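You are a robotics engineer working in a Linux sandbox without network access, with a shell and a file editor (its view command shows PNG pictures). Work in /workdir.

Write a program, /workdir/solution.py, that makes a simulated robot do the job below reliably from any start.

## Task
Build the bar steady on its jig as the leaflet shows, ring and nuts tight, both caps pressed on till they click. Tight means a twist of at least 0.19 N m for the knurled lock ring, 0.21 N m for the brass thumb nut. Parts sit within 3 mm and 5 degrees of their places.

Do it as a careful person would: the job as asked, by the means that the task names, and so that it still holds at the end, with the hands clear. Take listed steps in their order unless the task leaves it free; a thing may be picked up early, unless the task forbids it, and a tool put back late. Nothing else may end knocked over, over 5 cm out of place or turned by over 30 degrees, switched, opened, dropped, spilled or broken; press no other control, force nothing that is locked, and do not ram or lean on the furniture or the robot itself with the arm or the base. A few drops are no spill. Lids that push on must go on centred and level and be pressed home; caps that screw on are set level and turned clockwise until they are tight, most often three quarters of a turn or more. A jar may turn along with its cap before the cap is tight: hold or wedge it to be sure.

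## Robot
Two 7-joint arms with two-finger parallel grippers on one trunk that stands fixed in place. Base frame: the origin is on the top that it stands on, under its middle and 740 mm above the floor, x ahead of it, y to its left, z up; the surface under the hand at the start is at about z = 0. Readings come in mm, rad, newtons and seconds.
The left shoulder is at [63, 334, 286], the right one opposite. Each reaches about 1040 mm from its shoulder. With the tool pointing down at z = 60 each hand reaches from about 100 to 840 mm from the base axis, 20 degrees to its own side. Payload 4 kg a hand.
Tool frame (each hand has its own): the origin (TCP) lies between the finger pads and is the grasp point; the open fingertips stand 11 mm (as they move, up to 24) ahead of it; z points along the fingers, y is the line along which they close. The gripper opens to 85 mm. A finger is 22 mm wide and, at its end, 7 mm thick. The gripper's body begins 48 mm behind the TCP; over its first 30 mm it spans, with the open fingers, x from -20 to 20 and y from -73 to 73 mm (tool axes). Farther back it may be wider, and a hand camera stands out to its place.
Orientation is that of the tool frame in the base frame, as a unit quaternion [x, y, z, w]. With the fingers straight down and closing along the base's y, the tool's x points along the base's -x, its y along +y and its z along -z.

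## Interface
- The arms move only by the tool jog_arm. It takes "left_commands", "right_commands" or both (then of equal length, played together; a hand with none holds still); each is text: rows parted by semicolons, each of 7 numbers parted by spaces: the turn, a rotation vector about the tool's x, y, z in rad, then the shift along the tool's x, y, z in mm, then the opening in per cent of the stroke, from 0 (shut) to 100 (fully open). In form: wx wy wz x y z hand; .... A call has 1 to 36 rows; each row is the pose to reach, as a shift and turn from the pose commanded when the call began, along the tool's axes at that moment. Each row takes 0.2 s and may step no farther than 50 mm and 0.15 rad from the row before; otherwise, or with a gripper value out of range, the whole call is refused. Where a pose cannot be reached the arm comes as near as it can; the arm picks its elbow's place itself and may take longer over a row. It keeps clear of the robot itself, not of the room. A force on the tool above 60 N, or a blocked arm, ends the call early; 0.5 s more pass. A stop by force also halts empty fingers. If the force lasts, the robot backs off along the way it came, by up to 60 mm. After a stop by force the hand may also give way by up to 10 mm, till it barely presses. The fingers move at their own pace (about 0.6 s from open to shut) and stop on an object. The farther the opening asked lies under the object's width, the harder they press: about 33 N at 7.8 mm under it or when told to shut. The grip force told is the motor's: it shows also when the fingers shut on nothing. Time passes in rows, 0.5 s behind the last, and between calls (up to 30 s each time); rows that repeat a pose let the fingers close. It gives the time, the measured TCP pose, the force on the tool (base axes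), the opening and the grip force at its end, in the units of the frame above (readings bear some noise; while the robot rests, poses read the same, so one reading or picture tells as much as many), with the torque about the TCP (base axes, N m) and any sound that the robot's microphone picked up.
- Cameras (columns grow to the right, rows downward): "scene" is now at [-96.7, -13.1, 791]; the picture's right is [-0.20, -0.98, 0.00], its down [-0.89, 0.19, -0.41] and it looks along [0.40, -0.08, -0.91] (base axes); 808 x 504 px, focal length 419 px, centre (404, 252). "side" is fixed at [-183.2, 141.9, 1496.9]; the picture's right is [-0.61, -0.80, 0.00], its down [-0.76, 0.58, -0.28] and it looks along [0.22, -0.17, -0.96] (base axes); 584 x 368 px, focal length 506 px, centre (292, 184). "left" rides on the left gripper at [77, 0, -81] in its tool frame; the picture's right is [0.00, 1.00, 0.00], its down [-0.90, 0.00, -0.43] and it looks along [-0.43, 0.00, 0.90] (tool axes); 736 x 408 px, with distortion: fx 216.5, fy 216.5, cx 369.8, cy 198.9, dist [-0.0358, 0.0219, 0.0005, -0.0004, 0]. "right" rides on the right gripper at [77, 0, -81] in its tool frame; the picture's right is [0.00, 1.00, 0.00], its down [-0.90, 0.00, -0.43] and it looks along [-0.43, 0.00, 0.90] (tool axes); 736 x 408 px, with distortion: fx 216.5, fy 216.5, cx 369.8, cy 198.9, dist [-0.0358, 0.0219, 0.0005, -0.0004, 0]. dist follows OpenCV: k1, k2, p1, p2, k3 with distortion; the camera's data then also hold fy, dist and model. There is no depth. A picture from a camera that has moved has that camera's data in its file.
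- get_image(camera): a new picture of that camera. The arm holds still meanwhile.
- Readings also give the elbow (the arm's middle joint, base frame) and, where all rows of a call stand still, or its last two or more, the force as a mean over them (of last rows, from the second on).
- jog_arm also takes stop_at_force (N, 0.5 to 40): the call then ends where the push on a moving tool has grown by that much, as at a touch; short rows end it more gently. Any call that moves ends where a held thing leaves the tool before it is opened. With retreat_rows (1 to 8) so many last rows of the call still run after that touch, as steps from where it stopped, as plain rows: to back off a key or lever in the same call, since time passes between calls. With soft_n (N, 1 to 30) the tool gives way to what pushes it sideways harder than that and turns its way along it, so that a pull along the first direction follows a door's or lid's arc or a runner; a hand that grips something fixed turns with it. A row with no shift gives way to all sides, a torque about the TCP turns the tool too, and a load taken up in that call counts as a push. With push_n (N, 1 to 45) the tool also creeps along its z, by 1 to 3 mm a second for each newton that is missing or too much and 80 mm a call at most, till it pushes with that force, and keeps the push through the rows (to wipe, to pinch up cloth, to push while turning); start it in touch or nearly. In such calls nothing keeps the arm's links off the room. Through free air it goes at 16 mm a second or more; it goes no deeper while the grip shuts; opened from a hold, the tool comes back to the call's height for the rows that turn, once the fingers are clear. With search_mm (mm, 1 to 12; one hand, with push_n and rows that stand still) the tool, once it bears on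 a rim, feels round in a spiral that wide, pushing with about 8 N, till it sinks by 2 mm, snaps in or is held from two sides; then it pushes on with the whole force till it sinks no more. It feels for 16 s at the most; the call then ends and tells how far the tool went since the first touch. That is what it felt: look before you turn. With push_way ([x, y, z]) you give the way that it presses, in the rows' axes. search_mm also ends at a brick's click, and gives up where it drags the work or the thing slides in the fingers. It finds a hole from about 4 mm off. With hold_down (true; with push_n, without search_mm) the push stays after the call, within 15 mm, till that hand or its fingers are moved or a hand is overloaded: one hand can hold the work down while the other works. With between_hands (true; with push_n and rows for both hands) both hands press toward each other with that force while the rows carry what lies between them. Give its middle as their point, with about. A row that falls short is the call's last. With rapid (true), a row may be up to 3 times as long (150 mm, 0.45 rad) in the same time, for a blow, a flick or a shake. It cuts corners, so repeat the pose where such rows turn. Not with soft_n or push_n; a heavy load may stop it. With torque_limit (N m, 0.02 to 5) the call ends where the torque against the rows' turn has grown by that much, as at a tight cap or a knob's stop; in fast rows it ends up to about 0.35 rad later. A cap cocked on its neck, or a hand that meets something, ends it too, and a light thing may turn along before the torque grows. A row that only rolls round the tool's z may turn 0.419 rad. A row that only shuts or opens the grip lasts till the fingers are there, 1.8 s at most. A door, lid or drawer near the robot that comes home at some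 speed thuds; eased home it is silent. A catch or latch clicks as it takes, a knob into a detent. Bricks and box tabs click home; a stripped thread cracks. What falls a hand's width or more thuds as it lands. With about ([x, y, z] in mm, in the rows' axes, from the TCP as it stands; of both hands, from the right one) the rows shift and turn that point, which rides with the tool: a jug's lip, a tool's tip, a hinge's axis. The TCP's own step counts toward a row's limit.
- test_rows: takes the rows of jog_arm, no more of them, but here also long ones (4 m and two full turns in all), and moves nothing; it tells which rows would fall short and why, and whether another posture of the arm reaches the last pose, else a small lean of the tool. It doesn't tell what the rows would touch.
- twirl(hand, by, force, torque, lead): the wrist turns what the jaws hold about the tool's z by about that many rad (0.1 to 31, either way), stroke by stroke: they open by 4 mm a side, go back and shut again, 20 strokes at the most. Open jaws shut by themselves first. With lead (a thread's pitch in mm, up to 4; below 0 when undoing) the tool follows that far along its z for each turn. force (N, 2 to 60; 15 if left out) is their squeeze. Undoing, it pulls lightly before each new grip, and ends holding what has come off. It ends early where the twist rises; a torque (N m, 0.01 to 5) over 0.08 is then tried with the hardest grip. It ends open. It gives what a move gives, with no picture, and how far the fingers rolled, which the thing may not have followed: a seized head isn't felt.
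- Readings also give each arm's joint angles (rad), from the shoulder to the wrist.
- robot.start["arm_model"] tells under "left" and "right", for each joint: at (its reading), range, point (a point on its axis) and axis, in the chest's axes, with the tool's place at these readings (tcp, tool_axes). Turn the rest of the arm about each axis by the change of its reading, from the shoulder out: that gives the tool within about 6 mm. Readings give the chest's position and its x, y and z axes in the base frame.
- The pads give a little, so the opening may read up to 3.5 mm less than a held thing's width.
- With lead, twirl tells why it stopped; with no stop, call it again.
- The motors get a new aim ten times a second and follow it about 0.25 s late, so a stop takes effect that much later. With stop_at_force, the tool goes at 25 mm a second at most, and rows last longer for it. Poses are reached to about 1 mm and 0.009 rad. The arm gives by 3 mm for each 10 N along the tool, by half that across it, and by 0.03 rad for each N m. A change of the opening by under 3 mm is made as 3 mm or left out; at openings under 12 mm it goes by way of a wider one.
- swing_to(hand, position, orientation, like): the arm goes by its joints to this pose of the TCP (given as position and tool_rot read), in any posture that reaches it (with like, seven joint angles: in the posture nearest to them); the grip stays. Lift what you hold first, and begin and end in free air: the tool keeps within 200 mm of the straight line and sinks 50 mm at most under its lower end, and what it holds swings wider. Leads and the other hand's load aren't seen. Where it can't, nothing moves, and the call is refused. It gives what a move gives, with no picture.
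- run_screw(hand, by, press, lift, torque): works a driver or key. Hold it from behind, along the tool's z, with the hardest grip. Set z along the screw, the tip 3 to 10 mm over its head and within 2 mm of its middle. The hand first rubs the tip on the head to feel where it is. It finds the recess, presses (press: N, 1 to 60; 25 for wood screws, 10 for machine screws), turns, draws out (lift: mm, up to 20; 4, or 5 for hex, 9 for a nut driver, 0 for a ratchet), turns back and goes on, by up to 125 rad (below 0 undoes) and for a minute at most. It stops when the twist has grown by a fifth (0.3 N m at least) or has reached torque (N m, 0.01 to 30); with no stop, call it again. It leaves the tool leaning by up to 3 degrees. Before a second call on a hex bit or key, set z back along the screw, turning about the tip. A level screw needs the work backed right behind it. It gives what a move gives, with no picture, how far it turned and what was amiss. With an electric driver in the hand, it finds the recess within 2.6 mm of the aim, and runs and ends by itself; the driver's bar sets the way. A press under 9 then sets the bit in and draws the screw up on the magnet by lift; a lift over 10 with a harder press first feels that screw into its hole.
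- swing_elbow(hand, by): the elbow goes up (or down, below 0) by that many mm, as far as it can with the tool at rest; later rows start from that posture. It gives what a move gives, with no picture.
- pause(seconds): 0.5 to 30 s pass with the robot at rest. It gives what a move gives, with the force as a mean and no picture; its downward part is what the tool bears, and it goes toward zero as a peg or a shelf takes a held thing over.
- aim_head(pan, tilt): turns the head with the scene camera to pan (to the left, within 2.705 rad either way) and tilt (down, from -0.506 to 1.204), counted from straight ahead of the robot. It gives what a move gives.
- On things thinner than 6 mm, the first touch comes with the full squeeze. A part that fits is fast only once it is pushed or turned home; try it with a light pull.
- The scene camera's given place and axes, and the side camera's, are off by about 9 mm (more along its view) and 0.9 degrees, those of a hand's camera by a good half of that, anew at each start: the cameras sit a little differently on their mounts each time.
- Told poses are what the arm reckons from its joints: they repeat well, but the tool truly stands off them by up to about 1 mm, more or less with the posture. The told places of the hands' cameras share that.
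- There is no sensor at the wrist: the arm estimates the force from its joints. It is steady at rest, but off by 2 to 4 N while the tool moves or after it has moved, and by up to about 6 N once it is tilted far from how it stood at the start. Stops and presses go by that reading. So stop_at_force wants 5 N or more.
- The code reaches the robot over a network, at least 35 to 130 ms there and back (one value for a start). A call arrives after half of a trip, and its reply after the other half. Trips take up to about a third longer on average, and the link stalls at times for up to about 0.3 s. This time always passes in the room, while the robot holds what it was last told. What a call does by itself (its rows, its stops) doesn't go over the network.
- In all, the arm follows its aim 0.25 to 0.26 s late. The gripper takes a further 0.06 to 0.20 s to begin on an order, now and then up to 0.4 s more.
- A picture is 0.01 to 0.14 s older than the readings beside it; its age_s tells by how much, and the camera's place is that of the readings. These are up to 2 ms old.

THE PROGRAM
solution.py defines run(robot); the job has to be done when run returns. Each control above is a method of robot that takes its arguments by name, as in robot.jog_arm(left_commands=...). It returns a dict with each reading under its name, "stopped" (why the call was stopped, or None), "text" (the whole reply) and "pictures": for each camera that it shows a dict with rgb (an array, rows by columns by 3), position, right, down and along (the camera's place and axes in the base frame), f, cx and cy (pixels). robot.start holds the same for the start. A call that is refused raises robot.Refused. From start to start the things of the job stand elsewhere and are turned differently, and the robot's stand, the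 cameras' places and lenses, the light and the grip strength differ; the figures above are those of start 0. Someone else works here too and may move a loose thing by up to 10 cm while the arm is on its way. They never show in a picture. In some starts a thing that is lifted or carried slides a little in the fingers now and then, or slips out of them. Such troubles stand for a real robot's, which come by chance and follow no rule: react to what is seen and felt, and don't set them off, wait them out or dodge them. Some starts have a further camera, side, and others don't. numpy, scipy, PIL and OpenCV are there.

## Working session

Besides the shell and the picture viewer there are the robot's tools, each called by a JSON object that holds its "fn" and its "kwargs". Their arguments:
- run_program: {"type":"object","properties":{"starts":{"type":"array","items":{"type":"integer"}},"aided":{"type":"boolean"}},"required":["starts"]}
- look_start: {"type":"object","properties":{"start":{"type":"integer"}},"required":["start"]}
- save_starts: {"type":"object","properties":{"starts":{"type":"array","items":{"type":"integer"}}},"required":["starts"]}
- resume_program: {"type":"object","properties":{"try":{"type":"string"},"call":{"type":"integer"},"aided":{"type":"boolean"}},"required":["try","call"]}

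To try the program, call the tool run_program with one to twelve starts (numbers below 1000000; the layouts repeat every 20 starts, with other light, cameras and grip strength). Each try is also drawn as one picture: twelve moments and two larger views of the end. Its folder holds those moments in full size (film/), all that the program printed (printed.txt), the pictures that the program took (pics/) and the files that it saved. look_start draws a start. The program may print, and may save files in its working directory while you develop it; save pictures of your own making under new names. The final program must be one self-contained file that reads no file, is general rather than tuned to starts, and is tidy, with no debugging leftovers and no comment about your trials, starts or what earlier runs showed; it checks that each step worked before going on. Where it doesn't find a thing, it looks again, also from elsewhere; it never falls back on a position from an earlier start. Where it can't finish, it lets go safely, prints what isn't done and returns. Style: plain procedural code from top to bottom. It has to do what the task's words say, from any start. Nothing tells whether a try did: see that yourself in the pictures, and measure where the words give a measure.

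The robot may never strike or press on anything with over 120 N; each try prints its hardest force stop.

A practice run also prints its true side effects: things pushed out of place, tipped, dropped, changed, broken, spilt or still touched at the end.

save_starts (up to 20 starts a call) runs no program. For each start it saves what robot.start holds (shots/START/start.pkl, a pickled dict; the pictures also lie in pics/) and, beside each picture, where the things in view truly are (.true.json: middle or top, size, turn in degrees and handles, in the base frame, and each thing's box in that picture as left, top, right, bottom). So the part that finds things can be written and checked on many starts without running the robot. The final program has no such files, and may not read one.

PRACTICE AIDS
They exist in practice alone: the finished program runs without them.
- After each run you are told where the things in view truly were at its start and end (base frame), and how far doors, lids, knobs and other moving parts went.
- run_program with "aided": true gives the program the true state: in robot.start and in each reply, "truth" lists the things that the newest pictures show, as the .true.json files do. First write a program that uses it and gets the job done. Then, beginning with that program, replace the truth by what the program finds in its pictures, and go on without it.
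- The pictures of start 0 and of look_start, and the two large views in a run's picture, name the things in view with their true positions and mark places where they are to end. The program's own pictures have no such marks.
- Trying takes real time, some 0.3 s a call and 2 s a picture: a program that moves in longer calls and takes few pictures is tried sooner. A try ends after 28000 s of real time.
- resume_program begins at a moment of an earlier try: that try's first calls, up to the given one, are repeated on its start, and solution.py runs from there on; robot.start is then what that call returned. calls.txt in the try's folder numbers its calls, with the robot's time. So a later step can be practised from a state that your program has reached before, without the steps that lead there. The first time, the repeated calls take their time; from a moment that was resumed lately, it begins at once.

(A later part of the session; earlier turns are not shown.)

View /workdir/tmp/a.png

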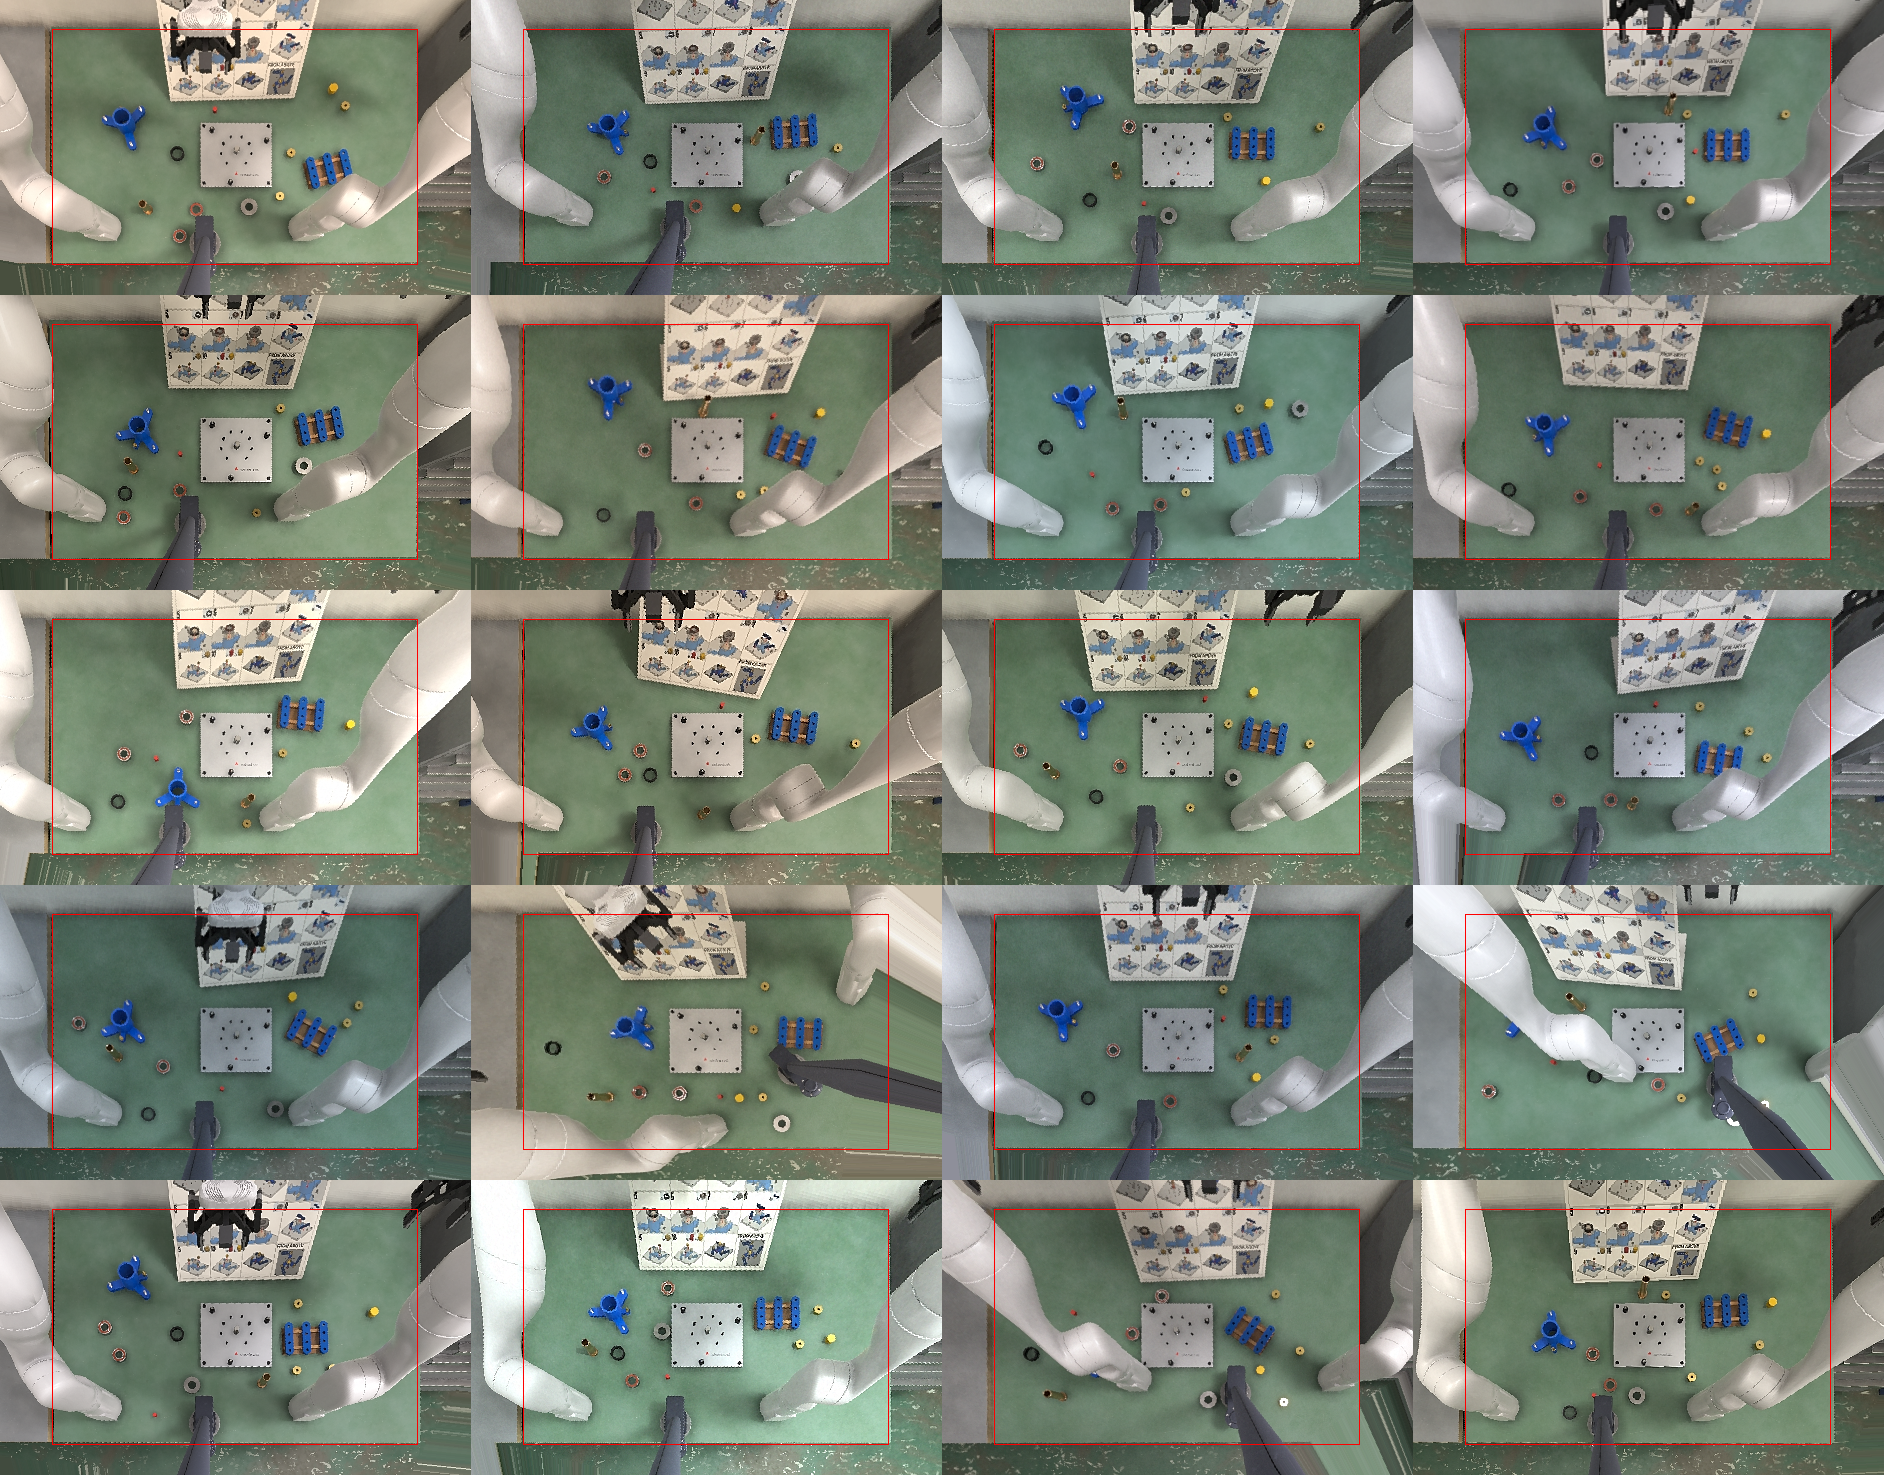

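```bash
cd /workdir && ls -la . src dev runs && cat src/p0_head.py
```

```text
.:
total 52
drwxr-xr-x  9 agent agent 4096 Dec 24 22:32 .
drwxr-xr-x 22 root  root  4096 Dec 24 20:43 ..
drwxr-xr-x  2 agent agent 4096 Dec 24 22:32 dev
drwxr-xr-x  2 agent agent 4096 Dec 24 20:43 pics
drwxr-xr-x 17 agent agent 4096 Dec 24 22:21 runs
drwxr-xr-x 22 agent agent 4096 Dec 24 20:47 shots
-rw-r--r--  1 agent agent 8244 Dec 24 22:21 solution.py
drwxr-xr-x  2 agent agent 4096 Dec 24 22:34 src
drwxr-xr-x  3 agent agent 4096 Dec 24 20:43 start0
drwxr-xr-x  2 agent agent 4096 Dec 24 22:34 tmp

dev:
total 100
drwxr-xr-x 2 agent agent 4096 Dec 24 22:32 .
drwxr-xr-x 9 agent agent 4096 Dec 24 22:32 ..
-rw-r--r-- 1 agent agent 7058 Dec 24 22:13 base.py
-rw-r--r-- 1 agent agent 2295 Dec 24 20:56 c3.py
-rw-r--r-- 1 agent agent 5016 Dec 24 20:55 cal1.py
-rw-r--r-- 1 agent agent  756 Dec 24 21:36 e10.py
-rw-r--r-- 1 agent agent 1503 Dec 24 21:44 e11.py
-rw-r--r-- 1 agent agent  472 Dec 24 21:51 e12.py
-rw-r--r-- 1 agent agent 1732 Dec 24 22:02 e13.py
-rw-r--r-- 1 agent agent 1771 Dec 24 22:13 e14.py
-rw-r--r-- 1 agent agent 1186 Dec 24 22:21 e15.py
-rw-r--r-- 1 agent agent 1717 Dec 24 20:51 e2.py
-rw-r--r-- 1 agent agent 1217 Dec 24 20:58 e3.py
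-rw-r--r-- 1 agent agent 1158 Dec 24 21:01 e4.py
-rw-r--r-- 1 agent agent 1687 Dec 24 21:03 e5.py
-rw-r--r-- 1 agent agent 1275 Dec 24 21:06 e6.py
-rw-r--r-- 1 agent agent 1020 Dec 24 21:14 e7.py
-rw-r--r-- 1 agent agent 1418 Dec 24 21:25 e8.py
-rw-r--r-- 1 agent agent 1454 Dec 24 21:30 e9.py
-rw-r--r-- 1 agent agent  943 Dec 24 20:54 mont.py
-rw-r--r-- 1 agent agent  478 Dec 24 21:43 short.py
-rw-r--r-- 1 agent agent 1403 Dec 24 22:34 t_jig.py
-rw-r--r-- 1 agent agent 2783 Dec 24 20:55 vis.py

runs:
total 68
drwxr-xr-x 17 agent agent 4096 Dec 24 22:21 .
drwxr-xr-x  9 agent agent 4096 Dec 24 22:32 ..
drwxr-xr-x  4 agent agent 4096 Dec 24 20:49 002_start0
drwxr-xr-x  4 agent agent 4096 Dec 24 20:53 003_start0
drwxr-xr-x  4 agent agent 4096 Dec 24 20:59 004_start0
drwxr-xr-x  4 agent agent 4096 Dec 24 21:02 005_start0
drwxr-xr-x  4 agent agent 4096 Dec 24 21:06 006_start0
drwxr-xr-x  4 agent agent 4096 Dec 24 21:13 007_start0
drwxr-xr-x  4 agent agent 4096 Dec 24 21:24 008_start0
drwxr-xr-x  4 agent agent 4096 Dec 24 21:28 009_start0
drwxr-xr-x  4 agent agent 4096 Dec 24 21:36 010_start0
drwxr-xr-x  4 agent agent 4096 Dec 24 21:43 011_start0
drwxr-xr-x  4 agent agent 4096 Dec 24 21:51 012_start0
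drwxr-xr-x  4 agent agent 4096 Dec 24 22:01 013_start0
drwxr-xr-x  4 agent agent 4096 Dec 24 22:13 014_start0
drwxr-xr-x  4 agent agent 4096 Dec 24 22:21 015_start0
drwxr-xr-x  4 agent agent 4096 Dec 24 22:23 016_start0

src:
total 24
drwxr-xr-x 2 agent agent  4096 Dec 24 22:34 .
drwxr-xr-x 9 agent agent  4096 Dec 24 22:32 ..
-rw-r--r-- 1 agent agent  2671 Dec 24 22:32 p0_head.py
-rw-r--r-- 1 agent agent 11553 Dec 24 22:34 p1_cam.py
"""Builds the bar steady on its jig. Lengths are in mm, headings in degrees, joint angles in rad."""
from types import SimpleNamespace

import cv2
import numpy as np
from scipy import ndimage
from scipy.spatial.transform import Rotation

HANDS = ("left", "right")
UP = np.array([0.0, 0.0, 1.0])

# The jig in its own frame: the origin is under the post, x leads away from the red triangle.
PLATE_X, PLATE_Y, PLATE_TOP = (-116.5, 95.7), (-118.5, 118.5), 12.0
ARM_HEADINGS = (0, 120, 240)
STUD, PILLAR, NIPPLE = np.array([70.0, 0.0, 0.0]), np.array([70.0, 81.0, 0.0]), np.array([-50.0, 0.0, 0.0])
BENCH_X, BENCH_Y = (-380.0, 420.0), (-620.0, 620.0)
LEAFLET_HALF, LEAFLET_HIGH, LEAFLET_DEEP, LEAFLET_LEAN = 210.0, 265.0, 193.0, np.radians(27.0)

job = SimpleNamespace()


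class Trouble(Exception):
    """A step that did not work out."""


# ---------------------------------------------------------------- frames

def about_z(degrees):
    """Rotation matrices about the vertical, for one angle or an array of them."""
    angle = np.radians(degrees)
    c, s, zero = np.cos(angle), np.sin(angle), np.zeros(np.shape(angle))
    return np.stack([c, -s, zero, s, c, zero, zero, zero, zero + 1], -1).reshape(np.shape(angle) + (3, 3))


def about(vector):
    return Rotation.from_rotvec(vector).as_matrix()


def pointing_down(heading, tilt=0.0):
    """Tool axes with the camera toward `heading` and the fingertips leaning toward it by `tilt`."""
    return about_z(heading) @ about([0.0, -np.radians(tilt), 0.0]) @ np.diag([1.0, -1.0, -1.0])


def heading_of(axes):
    return np.degrees(np.arctan2(axes[..., 0, 1], -axes[..., 1, 1]))


def wrapped(degrees, period=360.0):
    return (degrees + period / 2) % period - period / 2


def from_frame(pose, points):
    """Points given in the frame of a pose (x, y, z, heading), in the frame around it."""
    return np.asarray(points, float) @ about_z(pose[3]).T + pose[:3]


def into_frame(pose, points):
    return (np.asarray(points, float) - pose[:3]) @ about_z(pose[3])


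def on_pose(pose, inner):
    """The pose `inner`, given in the frame of `pose`, in the frame around it."""
    return np.array([*from_frame(pose, inner[:3]), pose[3] + inner[3]])


def grid(*ranges):
    return np.stack(np.meshgrid(*ranges, indexing="ij"), -1).reshape(-1, len(ranges)).astype(float)


def ring_points(radius, z, count=12, x=0.0, y=0.0):
    angle = np.linspace(0, 2 * np.pi, count, endpoint=False)
    return np.column_stack([x + radius * np.cos(angle), y + radius * np.sin(angle), np.full(count, float(z))])


def three_times(points):
    return np.vstack([np.atleast_2d(points) @ about_z(heading).T for heading in ARM_HEADINGS])
```

```bash
cd /workdir && cat src/p1_cam.py && cat dev/base.py && cat dev/t_jig.py
```

```text
# ---------------------------------------------------------------- pictures

def view_of(picture, fix=None):
    """A picture with its camera; `fix` corrects the camera's turn, place and focal length."""
    axes = Rotation.from_matrix(np.column_stack([picture["right"], picture["down"], picture["along"]])).as_matrix()
    view = SimpleNamespace(rgb=np.asarray(picture["rgb"], np.float32), told_axes=axes, told_f=picture["f"],
                           told_place=np.array(picture["position"], float), layers={},
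                           centre=np.array([picture["cx"], picture["cy"]]) - 0.5, dist=picture.get("dist"))
    view.free = np.ones(view.rgb.shape[:2], bool)
    view.free[:2] = view.free[-2:] = view.free[:, :2] = view.free[:, -2:] = False
    return with_fix(view, np.zeros(7) if fix is None else fix)


def with_fix(view, fix):
    return SimpleNamespace(**{**vars(view), "axes": view.told_axes @ about(fix[:3]), "f": view.told_f * (1 + fix[6]),
                              "place": view.told_place + view.told_axes @ fix[3:6]})


def project(view, points):
    ray = (points - view.place) @ view.axes
    flat = ray[..., :2] / np.maximum(ray[..., 2:], 1e-3)
    if view.dist is not None:
        k1, k2, p1, p2, k3 = view.dist
        x, y = np.clip(flat[..., 0], -3, 3), np.clip(flat[..., 1], -3, 3)
        r2 = x * x + y * y
        gain = 1 + r2 * (k1 + r2 * (k2 + r2 * k3))
        flat = np.stack([x * gain + 2 * p1 * x * y + p2 * (r2 + 2 * x * x),
                         y * gain + p1 * (r2 + 2 * y * y) + 2 * p2 * x * y], -1)
    return flat * view.f + view.centre


def pixels_of(view, points):
    """Row and column indices of points; those outside the picture land on its masked border."""
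    pixel = np.clip(project(view, points) + 0.5, 0, np.array(view.free.shape[::-1]) - 1).astype(int)
    return pixel[..., 1], pixel[..., 0]


def without(view, clouds):
    """The view with the outline of each cloud of points masked out."""
    free = view.free.astype(np.uint8)
    for cloud in clouds:
        if ((cloud - view.place) @ view.axes[:, 2]).min() > 5:
            cv2.fillConvexPoly(free, cv2.convexHull(np.round(project(view, cloud)).astype(np.int32)), 0)
    return SimpleNamespace(**{**vars(view), "free": free.astype(bool)})


def ramp(value, low, high):
    return np.clip((value - low) / (high - low), 0, 1)


def add_plain_layers(view):
    """Layers that need no white balance: what is green, and dark dots on a light ground."""
    red, green, blue = np.moveaxis(view.rgb + 4, 2, 0)
    light = (red + green + blue) / 3
    view.layers["green"] = ramp(1 - (red + blue) / 2 / green, 0.05, 0.13)
    view.layers["not green"] = 1 - view.layers["green"]
    dots = ramp(1 - light / cv2.morphologyEx(light, cv2.MORPH_CLOSE, np.ones((21, 21))), 0.1, 0.5)
    view.layers["dot"] = cv2.dilate(dots, np.ones((3, 3)))
    view.layers["blank"] = (1 - dots) * view.layers["not green"]


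def likeness(view, stencil, poses):
    """For each pose, how well the picture shows each (layer, points) of the stencil: the geometric mean."""
    turns = np.swapaxes(about_z(poses[:, 3]), 1, 2)
    score = np.ones(len(poses))
    for layer, points in stencil:
        pixel = pixels_of(view, points @ turns + poses[:, None, :3])
        seen = view.free[pixel]
        score *= (view.layers[layer][pixel] * seen).sum(1) / np.maximum(seen.sum(1), 0.6 * len(points))
    return score ** (1 / len(stencil))


def best_pose(view, stencil, poses, step, turn_step):
    """The best of some coarse poses, polished on finer grids, and its likeness."""
    scores = likeness(view, stencil, poses)
    for _ in range(2):
        step, turn_step = step / 2.5, turn_step / 2.5
        around = grid(np.arange(-2, 3) * step, np.arange(-2, 3) * step, [0], np.unique(np.arange(-2, 3) * turn_step))
        poses = (poses[np.argsort(-scores)[:4], None] + around).reshape(-1, 4)
        scores = likeness(view, stencil, poses)
    return poses[scores.argmax()], scores.max()


# ---------------------------------------------------------------- fitting outlines to edges
# An outline has one row for each edge point: x, y, the outward normal, and the height at which
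# the edge shows when it faces away from the camera and toward it (nan: it does not show).

def arc(radius, z_far, z_near, x=0.0, y=0.0, first=0.0, last=360.0):
    count = int(np.clip(radius * np.radians(last - first) / 2.5, 12 * (last - first) / 360, 48))
    angle = np.radians(first + (np.arange(count) + 0.5) * (last - first) / count)
    c, s = np.cos(angle), np.sin(angle)
    return np.column_stack([x + radius * c, y + radius * s, c, s, np.full(count, z_far), np.full(count, z_near)])


def side(start, end, z_far, z_near, count):
    """A straight edge, with the outside on its right."""
    start, way = np.array(start, float), np.subtract(end, start)
    normal = np.array([way[1], -way[0]]) / np.linalg.norm(way)
    along = (np.arange(count)[:, None] + 0.5) / count
    return np.column_stack([start + along * way, np.tile([*normal, z_far, z_near], (count, 1))])


def turned(outline, heading):
    flat = about_z(heading)[:2, :2].T
    return np.column_stack([outline[:, :2] @ flat, outline[:, 2:4] @ flat, outline[:, 4:]])


def find_edges(view, outline, turn, shift, reach):
    """For the visible points of an outline: the point, the edge's normal and place in the picture, its strength."""
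    eye = (view.place - shift) @ turn
    facing = ((eye[:2] - outline[:, :2]) * outline[:, 2:4]).sum(1) > 0
    points = np.column_stack([outline[:, :2], np.where(facing, outline[:, 5], outline[:, 4])])
    tangents = np.column_stack([-outline[:, 3], outline[:, 2], np.zeros(len(outline))])
    shown = np.isfinite(points[:, 2])
    shown[shown] = view.free[pixels_of(view, points[shown] @ turn.T + shift)]
    points, tangents = points[shown], tangents[shown]
    if not len(points):
        return points, points[:, :2], points[:, :2], points[:, 0]
    pixel = project(view, points @ turn.T + shift)
    along = project(view, (points + 0.1 * tangents) @ turn.T + shift) - pixel
    normals = along[:, ::-1] * [-1, 1] / np.linalg.norm(along, axis=1, keepdims=True)
    steps = np.arange(-reach - 1.5, reach + 1.6, 0.25)
    spots = (pixel[:, None] + steps[:, None] * normals[:, None]).astype(np.float32)
    profile = cv2.remap(view.rgb, spots[..., 0], spots[..., 1], cv2.INTER_CUBIC, borderMode=cv2.BORDER_REPLICATE)
    slope = 4 * np.linalg.norm(ndimage.gaussian_filter1d(profile, 2.0, axis=1, order=1), axis=2)[:, 5:-5]
    steps = steps[6:-6]
    before, here, after = slope[:, :-2], slope[:, 1:-1], slope[:, 2:]
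    peaks = np.sqrt(here) * ((here >= before) & (here > after)) * (1 - 0.5 * (steps / reach) ** 2)
    pick = np.arange(len(points)), peaks.argmax(1)
    offset = steps[pick[1]] + 0.125 * (before - after)[pick] / np.minimum((before - 2 * here + after)[pick], -1e-6)
    return points, normals, pixel + offset[:, None] * normals, here[pick] * (peaks[pick] > 0)


def fit_outline(outline, placings, guess, spread, reaches):
    """Adjusts values so that the outline lies on the edges. `placings(values)` lists (view, turn, shift).

    Returns the values and the share of the visible outline that an edge bears out.
    """
    guess, spread = np.array(guess, float), np.array(spread, float)
    values, share = guess.copy(), 0.0
    for reach in reaches:
        edges = [find_edges(view, outline, turn, shift, reach) for view, turn, shift in placings(values)]
        sure = ramp(np.concatenate([edge[3] for edge in edges]), 4, 14)
        if len(sure) < 8:
            return values, 0.0

        def misfit(trial):
            return np.concatenate([((project(view, points @ turn.T + shift) - found) * normals).sum(1)
                                   for (view, turn, shift), (points, normals, found, _) in zip(placings(trial), edges)])

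        miss = misfit(values)
        slopes = np.column_stack([(misfit(values + step) - miss) * 1e3 for step in np.diag(spread) * 1e-3])
        change = np.zeros(len(values))
        for _ in range(6):
            weight = sure / (1 + ((miss + slopes @ change) / (0.1 + 0.2 * reach)) ** 2)
            change = -np.linalg.solve(slopes.T @ (weight[:, None] * slopes) + np.eye(len(values)),
                                      slopes.T @ (weight * miss) + (values - guess) / spread)
        values = values + change * spread
        share = np.mean((np.abs(miss + slopes @ change) < 0.8) * (sure > 0))
    return values, share


def fit_pose(view, outline, pose, spread=(10, 10, 1e-3, 5), reaches=(5, 3, 2, 1.5)):
    return fit_outline(outline, lambda trial: [(view, about_z(trial[3]), trial[:3])], pose, spread, reaches)


# ---------------------------------------------------------------- the jig and the leaflet

SCREWS = grid([-105.8, 84.8], [-107.8, 107.8], [PLATE_TOP])
PINS = three_times([[48.0, 18.4, PLATE_TOP], [48.0, -18.4, PLATE_TOP]])
THICK_PINS = grid([25.0], [-43.3, 43.3], [PLATE_TOP])


def jig_outline():
    corners = [(PLATE_X[i], PLATE_Y[j]) for i, j in ((0, 0), (1, 0), (1, 1), (0, 1))]
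    edges = [side(corners[k - 1], corners[k], PLATE_TOP, np.nan, 30) for k in range(4)]
    for places, radius, high in ((SCREWS, 5.7, 2.6), (PINS, 3.7, 5.8), (THICK_PINS, 4.7, 7.2),
                                 (three_times(PILLAR), 8.7, 9.6)):
        edges += [arc(radius, PLATE_TOP + high, PLATE_TOP, x, y) for x, y, _ in places]
    return np.vstack(edges)


def find_jig(view, near=None):
    """The jig's pose in a picture, looked for all over or near a pose, and how well it fits."""
    inside = np.vstack([grid([-105, 85], [-70, -25, 25, 55], [PLATE_TOP]), grid([-70, -30, 20, 50], [-107, 107], [PLATE_TOP])])
    outside = np.vstack([grid([-130, 109], [-90, -30, 30, 90], [5]), grid([-95, -40, 20, 75], [-132, 132], [5])])
    dots = np.vstack([SCREWS, PINS, THICK_PINS, three_times(PILLAR) + PLATE_TOP * UP]) + 3 * UP
    if near is None:
        poses = grid(np.arange(-100, 750, 12), np.arange(-700, 700, 12), [0], [0])
        poses = poses[likeness(view, [("not green", ring_points(80, PLATE_TOP))], poses) > 0.8]
        poses = (poses[:, None] + grid([0], [0], [0], np.arange(-84, 90, 6))).reshape(-1, 4)
    else:
        poses = near + grid(np.arange(-36, 37, 12), np.arange(-36, 37, 12), [0], [-4, 0, 4])
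    if not len(poses):
        return None, 0.0
    poses = poses[np.argsort(-likeness(view, [("blank", inside), ("green", outside)], poses))[:60]]
    poses = (poses[:, None] + grid([-4, 0, 4], [-4, 0, 4], [0], [-2, 0, 2])).reshape(-1, 4)
    pose, score = best_pose(view, [("blank", inside), ("green", outside), ("dot", dots)], poses, 4, 2)
    return fit_pose(view, jig_outline(), pose, (10, 10, 8, 3))[0], score


def find_leaflet(view, jig):
    """The pose of the middle of the leaflet's foot in the jig's frame, and how well it fits."""
    def on_face(y, z):
        return np.column_stack([grid(y, z)[:, 1] * np.tan(LEAFLET_LEAN), grid(y, z)])

    paper = [on_face(np.linspace(-200, 200, 11), [8]), on_face([-203, 203], [8, 25, 45, 70])]
    bench = [grid([-8], np.linspace(-200, 200, 11), [0]), on_face([-217, 217], [4, 15, 30, 45])]
    stencil = [("not green", points) for points in paper] + [("green", points) for points in bench]
    poses = grid(np.arange(100, 340, 8), np.arange(-300, 301, 10), [0], np.arange(-30, 31, 3))
    poses = np.column_stack([from_frame(jig, poses[:, :3]), poses[:, 3] + jig[3]])
    pose, score = best_pose(view, stencil, poses, 8, 3)
    return np.array([*into_frame(jig, pose[:3])[:2], 0.0, pose[3] - jig[3]]), score


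import numpy as np, pickle, time
from scipy.spatial.transform import Rotation as Rot
np.set_printoptions(precision=2, suppress=True, linewidth=200)
S = {}
def init(robot):
    S['robot'] = robot
    for h in ('left','right'):
        S[h] = [np.array(robot.start[h+'_position'], float), Rot.from_quat(robot.start[h+'_tool_rot']).as_matrix(), min(100, robot.start[h+'_width']/0.85)]
        if robot.start[h+'_finger_force']>5: S[h][2]=0
def down(yaw=0, pitch=0):
    return Rot.from_euler('z', yaw, degrees=True).as_matrix() @ Rot.from_euler('y', -pitch, degrees=True).as_matrix() @ np.diag([-1.,1,-1])
def rows_to(h, p, R, grip, step=40, hold=0):
    p0, R0, g = S[h]
    d = R0.T @ (np.array(p, float)-p0); w = Rot.from_matrix(R0.T@R).as_rotvec()
    n = max(1, int(np.ceil(max(np.linalg.norm(d)/step, np.linalg.norm(w)/0.14))))
    return ';'.join(' '.join('%.4f'%v for v in [*(w*min(k,n)/n), *(d*min(k,n)/n), grip]) for k in range(1, n+1+hold))
def rep(h, r, tag=''):
    print(tag, h, 'at', r[h+'_position'], r[h+'_tool_rot'], 'F', r[h+'_ft_force'], 'M', r[h+'_moment'], 'w', r[h+'_width'], r[h+'_finger_force'], r['stopped'], 't', r['time'],
          {k:v for k,v in r.items() if not k.startswith(('left_','right_','chest','head','left j','right j')) and k not in ('time','stopped','text','truth','pictures')})
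def move(h, p=None, R=None, grip=None, step=40, hold=0, quiet=False, **kw):
    p = S[h][0] if p is None else np.array(p, float)
    R = S[h][1] if R is None else R
    grip = S[h][2] if grip is None else grip
    r = S['robot'].jog_arm(**{h+'_commands': rows_to(h,p,R,grip,step,hold)}, **kw)
    S[h] = [p, R, grip]
    if r['stopped'] or any('out of reach' in k for k in r) or 'push_n' in kw or 'soft_n' in kw: sync(h, r)
    else:
        Rm=Rot.from_quat(r[h+'_tool_rot']).as_matrix()
        S[h][0]=p+0.6*(np.array(r[h+'_position'])-p); S[h][1]=Rot.from_rotvec(0.6*Rot.from_matrix(Rm@R.T).as_rotvec()).as_matrix()@R
    if not quiet: rep(h, r, str(p))
    return r
def sync(h, r):
    S[h][0] = np.array(r[h+'_position'], float); S[h][1] = Rot.from_quat(r[h+'_tool_rot']).as_matrix()
def shot(h, name):
    r = S['robot'].get_image(camera=h)
    pickle.dump(r, open(name+'.pkl','wb'))
    return r
def look(h, target, yaw, pitch, dist, name):
    R = down(yaw, pitch)
    al = R @ np.array([-0.43,0,0.903])
    # put the target 12 degrees above the picture's middle
    al = R @ Rot.from_euler('y', 12, degrees=True).as_matrix() @ np.array([-0.43,0,0.903])
    p = np.array(target) - al*dist - R@np.array([77,0,-81.])
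    r = move(h, p, R, hold=1)
    shot(h, name)
    return r
def tip(w): return 24.4-57.15+np.sqrt(57.15**2-(w/2-5.5)**2)
def truth(r,*names):
    for t in r.get('truth',[]):
        if any(n in t['name'] for n in names): print('   truth',t['name'],t['centre'],t['yaw'],t['tilt'],t['foot_top_z'])
def rep(h, r, tag=''):
    print(tag, h[0], r[h+'_position'], 'F', r[h+'_ft_force'], 'M', r[h+'_moment'], 'w', r[h+'_width'], r[h+'_finger_force'], 't', r['time'],
          {k[:60]:(v[:200] if isinstance(v,str) else v) for k,v in r.items() if not k.startswith(('left_','right_','chest','head','left j','right j')) and k not in ('time','stopped','text','truth','pictures')})
def grab(h,x,y,zt,w,yaw,pitch=0,safe=200):
    R=down(yaw,pitch); p=np.array([x,y,zt])-R[:,2]*tip(w)
    move(h,[*(p-R[:,2]*60)[:2],safe],R,grip=min(100,(w+20)/.85),quiet=True)
    move(h,p-R[:,2]*60,quiet=True)
    move(h,p,step=15,quiet=True)
    move(h,grip=0,hold=3)
    move(h,p+[0,0,30],step=10,quiet=True)
    move(h,[*p[:2],safe])
    return p[2]
def push(h,n,search=None,rows=5,**kw):
    if search: kw['search_mm']=search
    return move(h,hold=rows-1,push_n=n,**kw)
def release(h,w,safe=200):
    move(h,grip=min(100,(w+10)/.85),hold=2)
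    move(h,S[h][0]+[0,0,30],step=10,quiet=True)
    return move(h,[*S[h][0][:2],safe],quiet=True)
J=np.array([310.9,-104.4])

def place(h,xy,z0,z1,zg,R=None,f=6):
    R=S[h][1] if R is None else R
    move(h,[*xy,z0+zg+25],R,quiet=True)
    move(h,[*xy,z0+zg+5],R,hold=1)
    return move(h,[*xy,z1+zg],R,step=3,stop_at_force=f)
def tw(h,**kw):
    r=S['robot'].twirl(hand=h,**kw); rep(h,r,'twirl'); print('    ',r['stopped']); sync(h,r); S[h][2]=r[h+'_width']/.853
    return r
def jig(x,y,a=0):
    a=np.radians(a); return np.array([311.7+x*np.cos(a)-y*np.sin(a),-104.6+x*np.sin(a)+y*np.cos(a)])
def roll(h,a,grip,step=0.41,dz=0,hold=0,**kw):
    n=int(np.ceil(abs(a)/step))
    rows=';'.join('0 0 %.4f 0 0 %.3f %.2f'%(a*min(k,n)/n,dz*min(k,n)/n,grip) for k in range(1,n+1+hold))
    r=S['robot'].jog_arm(**{h+'_commands':rows},**kw)
    p,R,_=S[h]; S[h]=[p+R[:,2]*dz,R@Rot.from_rotvec([0,0,a]).as_matrix(),grip]
    if r['stopped'] or any('out of reach' in k for k in r): sync(h,r)
    rep(h,r,'roll %.2f'%a); print('      ',r[h+'_joint angles'],'yaw %.1f'%yawof(r,h))
    return r
def yawof(r,h):
    R=Rot.from_quat(r[h+'_tool_rot']).as_matrix(); return np.degrees(np.arctan2(-R[1,0],-R[0,0]))%360
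def nut(r):
    for t in r.get('truth',[]):
        if 'nut' in t['name'] and t['centre'][2]>20: print('   truth',t['centre'],t['yaw'],t['foot_top_z'])
def yaws(r,name,zmin=20):
    return [t['yaw'] for t in r.get('truth',[]) if name in t['name'] and t['centre'][2]>zmin]
def series(tag,n,a,grip,name=None,every=1,**kw):
    out=[]
    for k in range(n):
        m=int(np.ceil(abs(a)/0.41))
        rows=';'.join('0 0 %.4f 0 0 0 %.2f'%(a*j/m,grip) for j in range(1,m+1))
        r=S['robot'].jog_arm(left_commands=rows,**kw)
        p,R,_=S['left']; S['left']=[p,R@Rot.from_rotvec([0,0,a]).as_matrix(),grip]
        if r['stopped'] or kw.get('push_n'): sync('left',r)
        s='%.2f'%r['left_moment'][2]
        if name and (k+1)%every==0: q=shot('left','x'); s+='(%.0f:%s)'%(yawof(r,'left'),yaws(q,name))
        out.append((r['left_moment'][2],s))
        if any('sound' in k for k in r): print('SOUND',[v for k,v in r.items() if 'sound' in k])
    print(tag,'mean %.3f'%np.mean([o[0] for o in out]),' '.join(o[1] for o in out),'z',r['left_position'],r['left_ft_force'],r['left_finger_force'])
def ny(tag):
    r=shot('left','x'); print(tag,yaws(r,'nut'),yaws(r,'housing'),[t['centre'] for t in r['truth'] if 'nut' in t['name'] and t['centre'][2]>20]); return yaws(r,'nut')[0]
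def qroll(a,grip,step,**kw):
    n=int(np.ceil(abs(a)/step))
    rows=';'.join('0 0 %.4f 0 0 0 %.2f'%(a*k/n,grip) for k in range(1,n+1))
    r=S['robot'].jog_arm(left_commands=rows,**kw)
    p,R,_=S['left']; S['left']=[p,R@Rot.from_rotvec([0,0,a]).as_matrix(),grip]
    if r['stopped'] or kw.get('push_n'): sync('left',r); print(r['stopped'])
    if 'sound' in r['text']: print('SOUND',r['text'][-200:])
    return r
def reset(P,z=54.5):
    move('left',grip=38/.853,quiet=True)
    move('left',[*P,z],down(150),quiet=True)
    move('left',grip=0,hold=1,quiet=True)
    for k in range(12):
        qroll(-0.3,0,0.06)
        r=shot('left','x')
        if yaws(r,'nut')[0]>-15: break
    print('  loosened in',k+1,yaws(r,'nut'))
    move('left',grip=38/.853,quiet=True)
    move('left',[*P,z],down(240),quiet=True)
import pickle,json,time,sys
exec(open('src/p0_head.py').read()+open('src/p1_cam.py').read())
sys.path.insert(0,'dev'); from mont import mont
np.set_printoptions(precision=1,suppress=True,linewidth=200)
ims=[]; J={}
for s in range(20):
    st=pickle.load(open(f'shots/{s}/start.pkl','rb'))
    v=view_of(st['pictures']['scene']); add_plain_layers(v)
    t=time.time(); j,sc=find_jig(v); t1=time.time(); l,ls=find_leaflet(v,j); t2=time.time()
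    out=[]
    for h in HANDS:
        w=view_of(st['pictures'][h]); add_plain_layers(w); w.free[232:]=False
        j2,s2=find_jig(w,j*[1,1,0,1])
        if s2>0.6: out.append((h,j2,round(s2,2)))
    T=[t for t in json.load(open(f'shots/{s}/pics/000_scene.true.json'))['things'] if t['name']=='leaflet'][0]
    jt=out[0][1] if out else j
    foot=from_frame(np.array([*T['centre'][:2],0,T['yaw']+90]),[-96.5,0,0])
    print(s,j,'%.2f'%sc,l,'%.2f'%ls,'true',into_frame(jt,foot)[:2],'%.0f'%(T['yaw']+90-jt[3]),'%.1f %.1f'%(t1-t,t2-t1),out)
    J[s]=(jt*[1,1,0,1],l)
    res=3.4
    P=grid(np.arange(520,-480,-res),np.arange(800,-800,-res),[0]); n=len(np.arange(520,-480,-res))
    im=v.rgb[pixels_of(v,from_frame(j,P))].reshape(n,-1,3).astype(np.uint8).copy()
    cv2.rectangle(im,(int((800-620)/res),int((520-420)/res)),(int((800+620)/res),int((520+380)/res)),(255,0,0),1)
    ims.append(im)
pickle.dump(J,open('tmp/jigs.pkl','wb'))
mont(ims,'tmp/a.png',cols=4)
```

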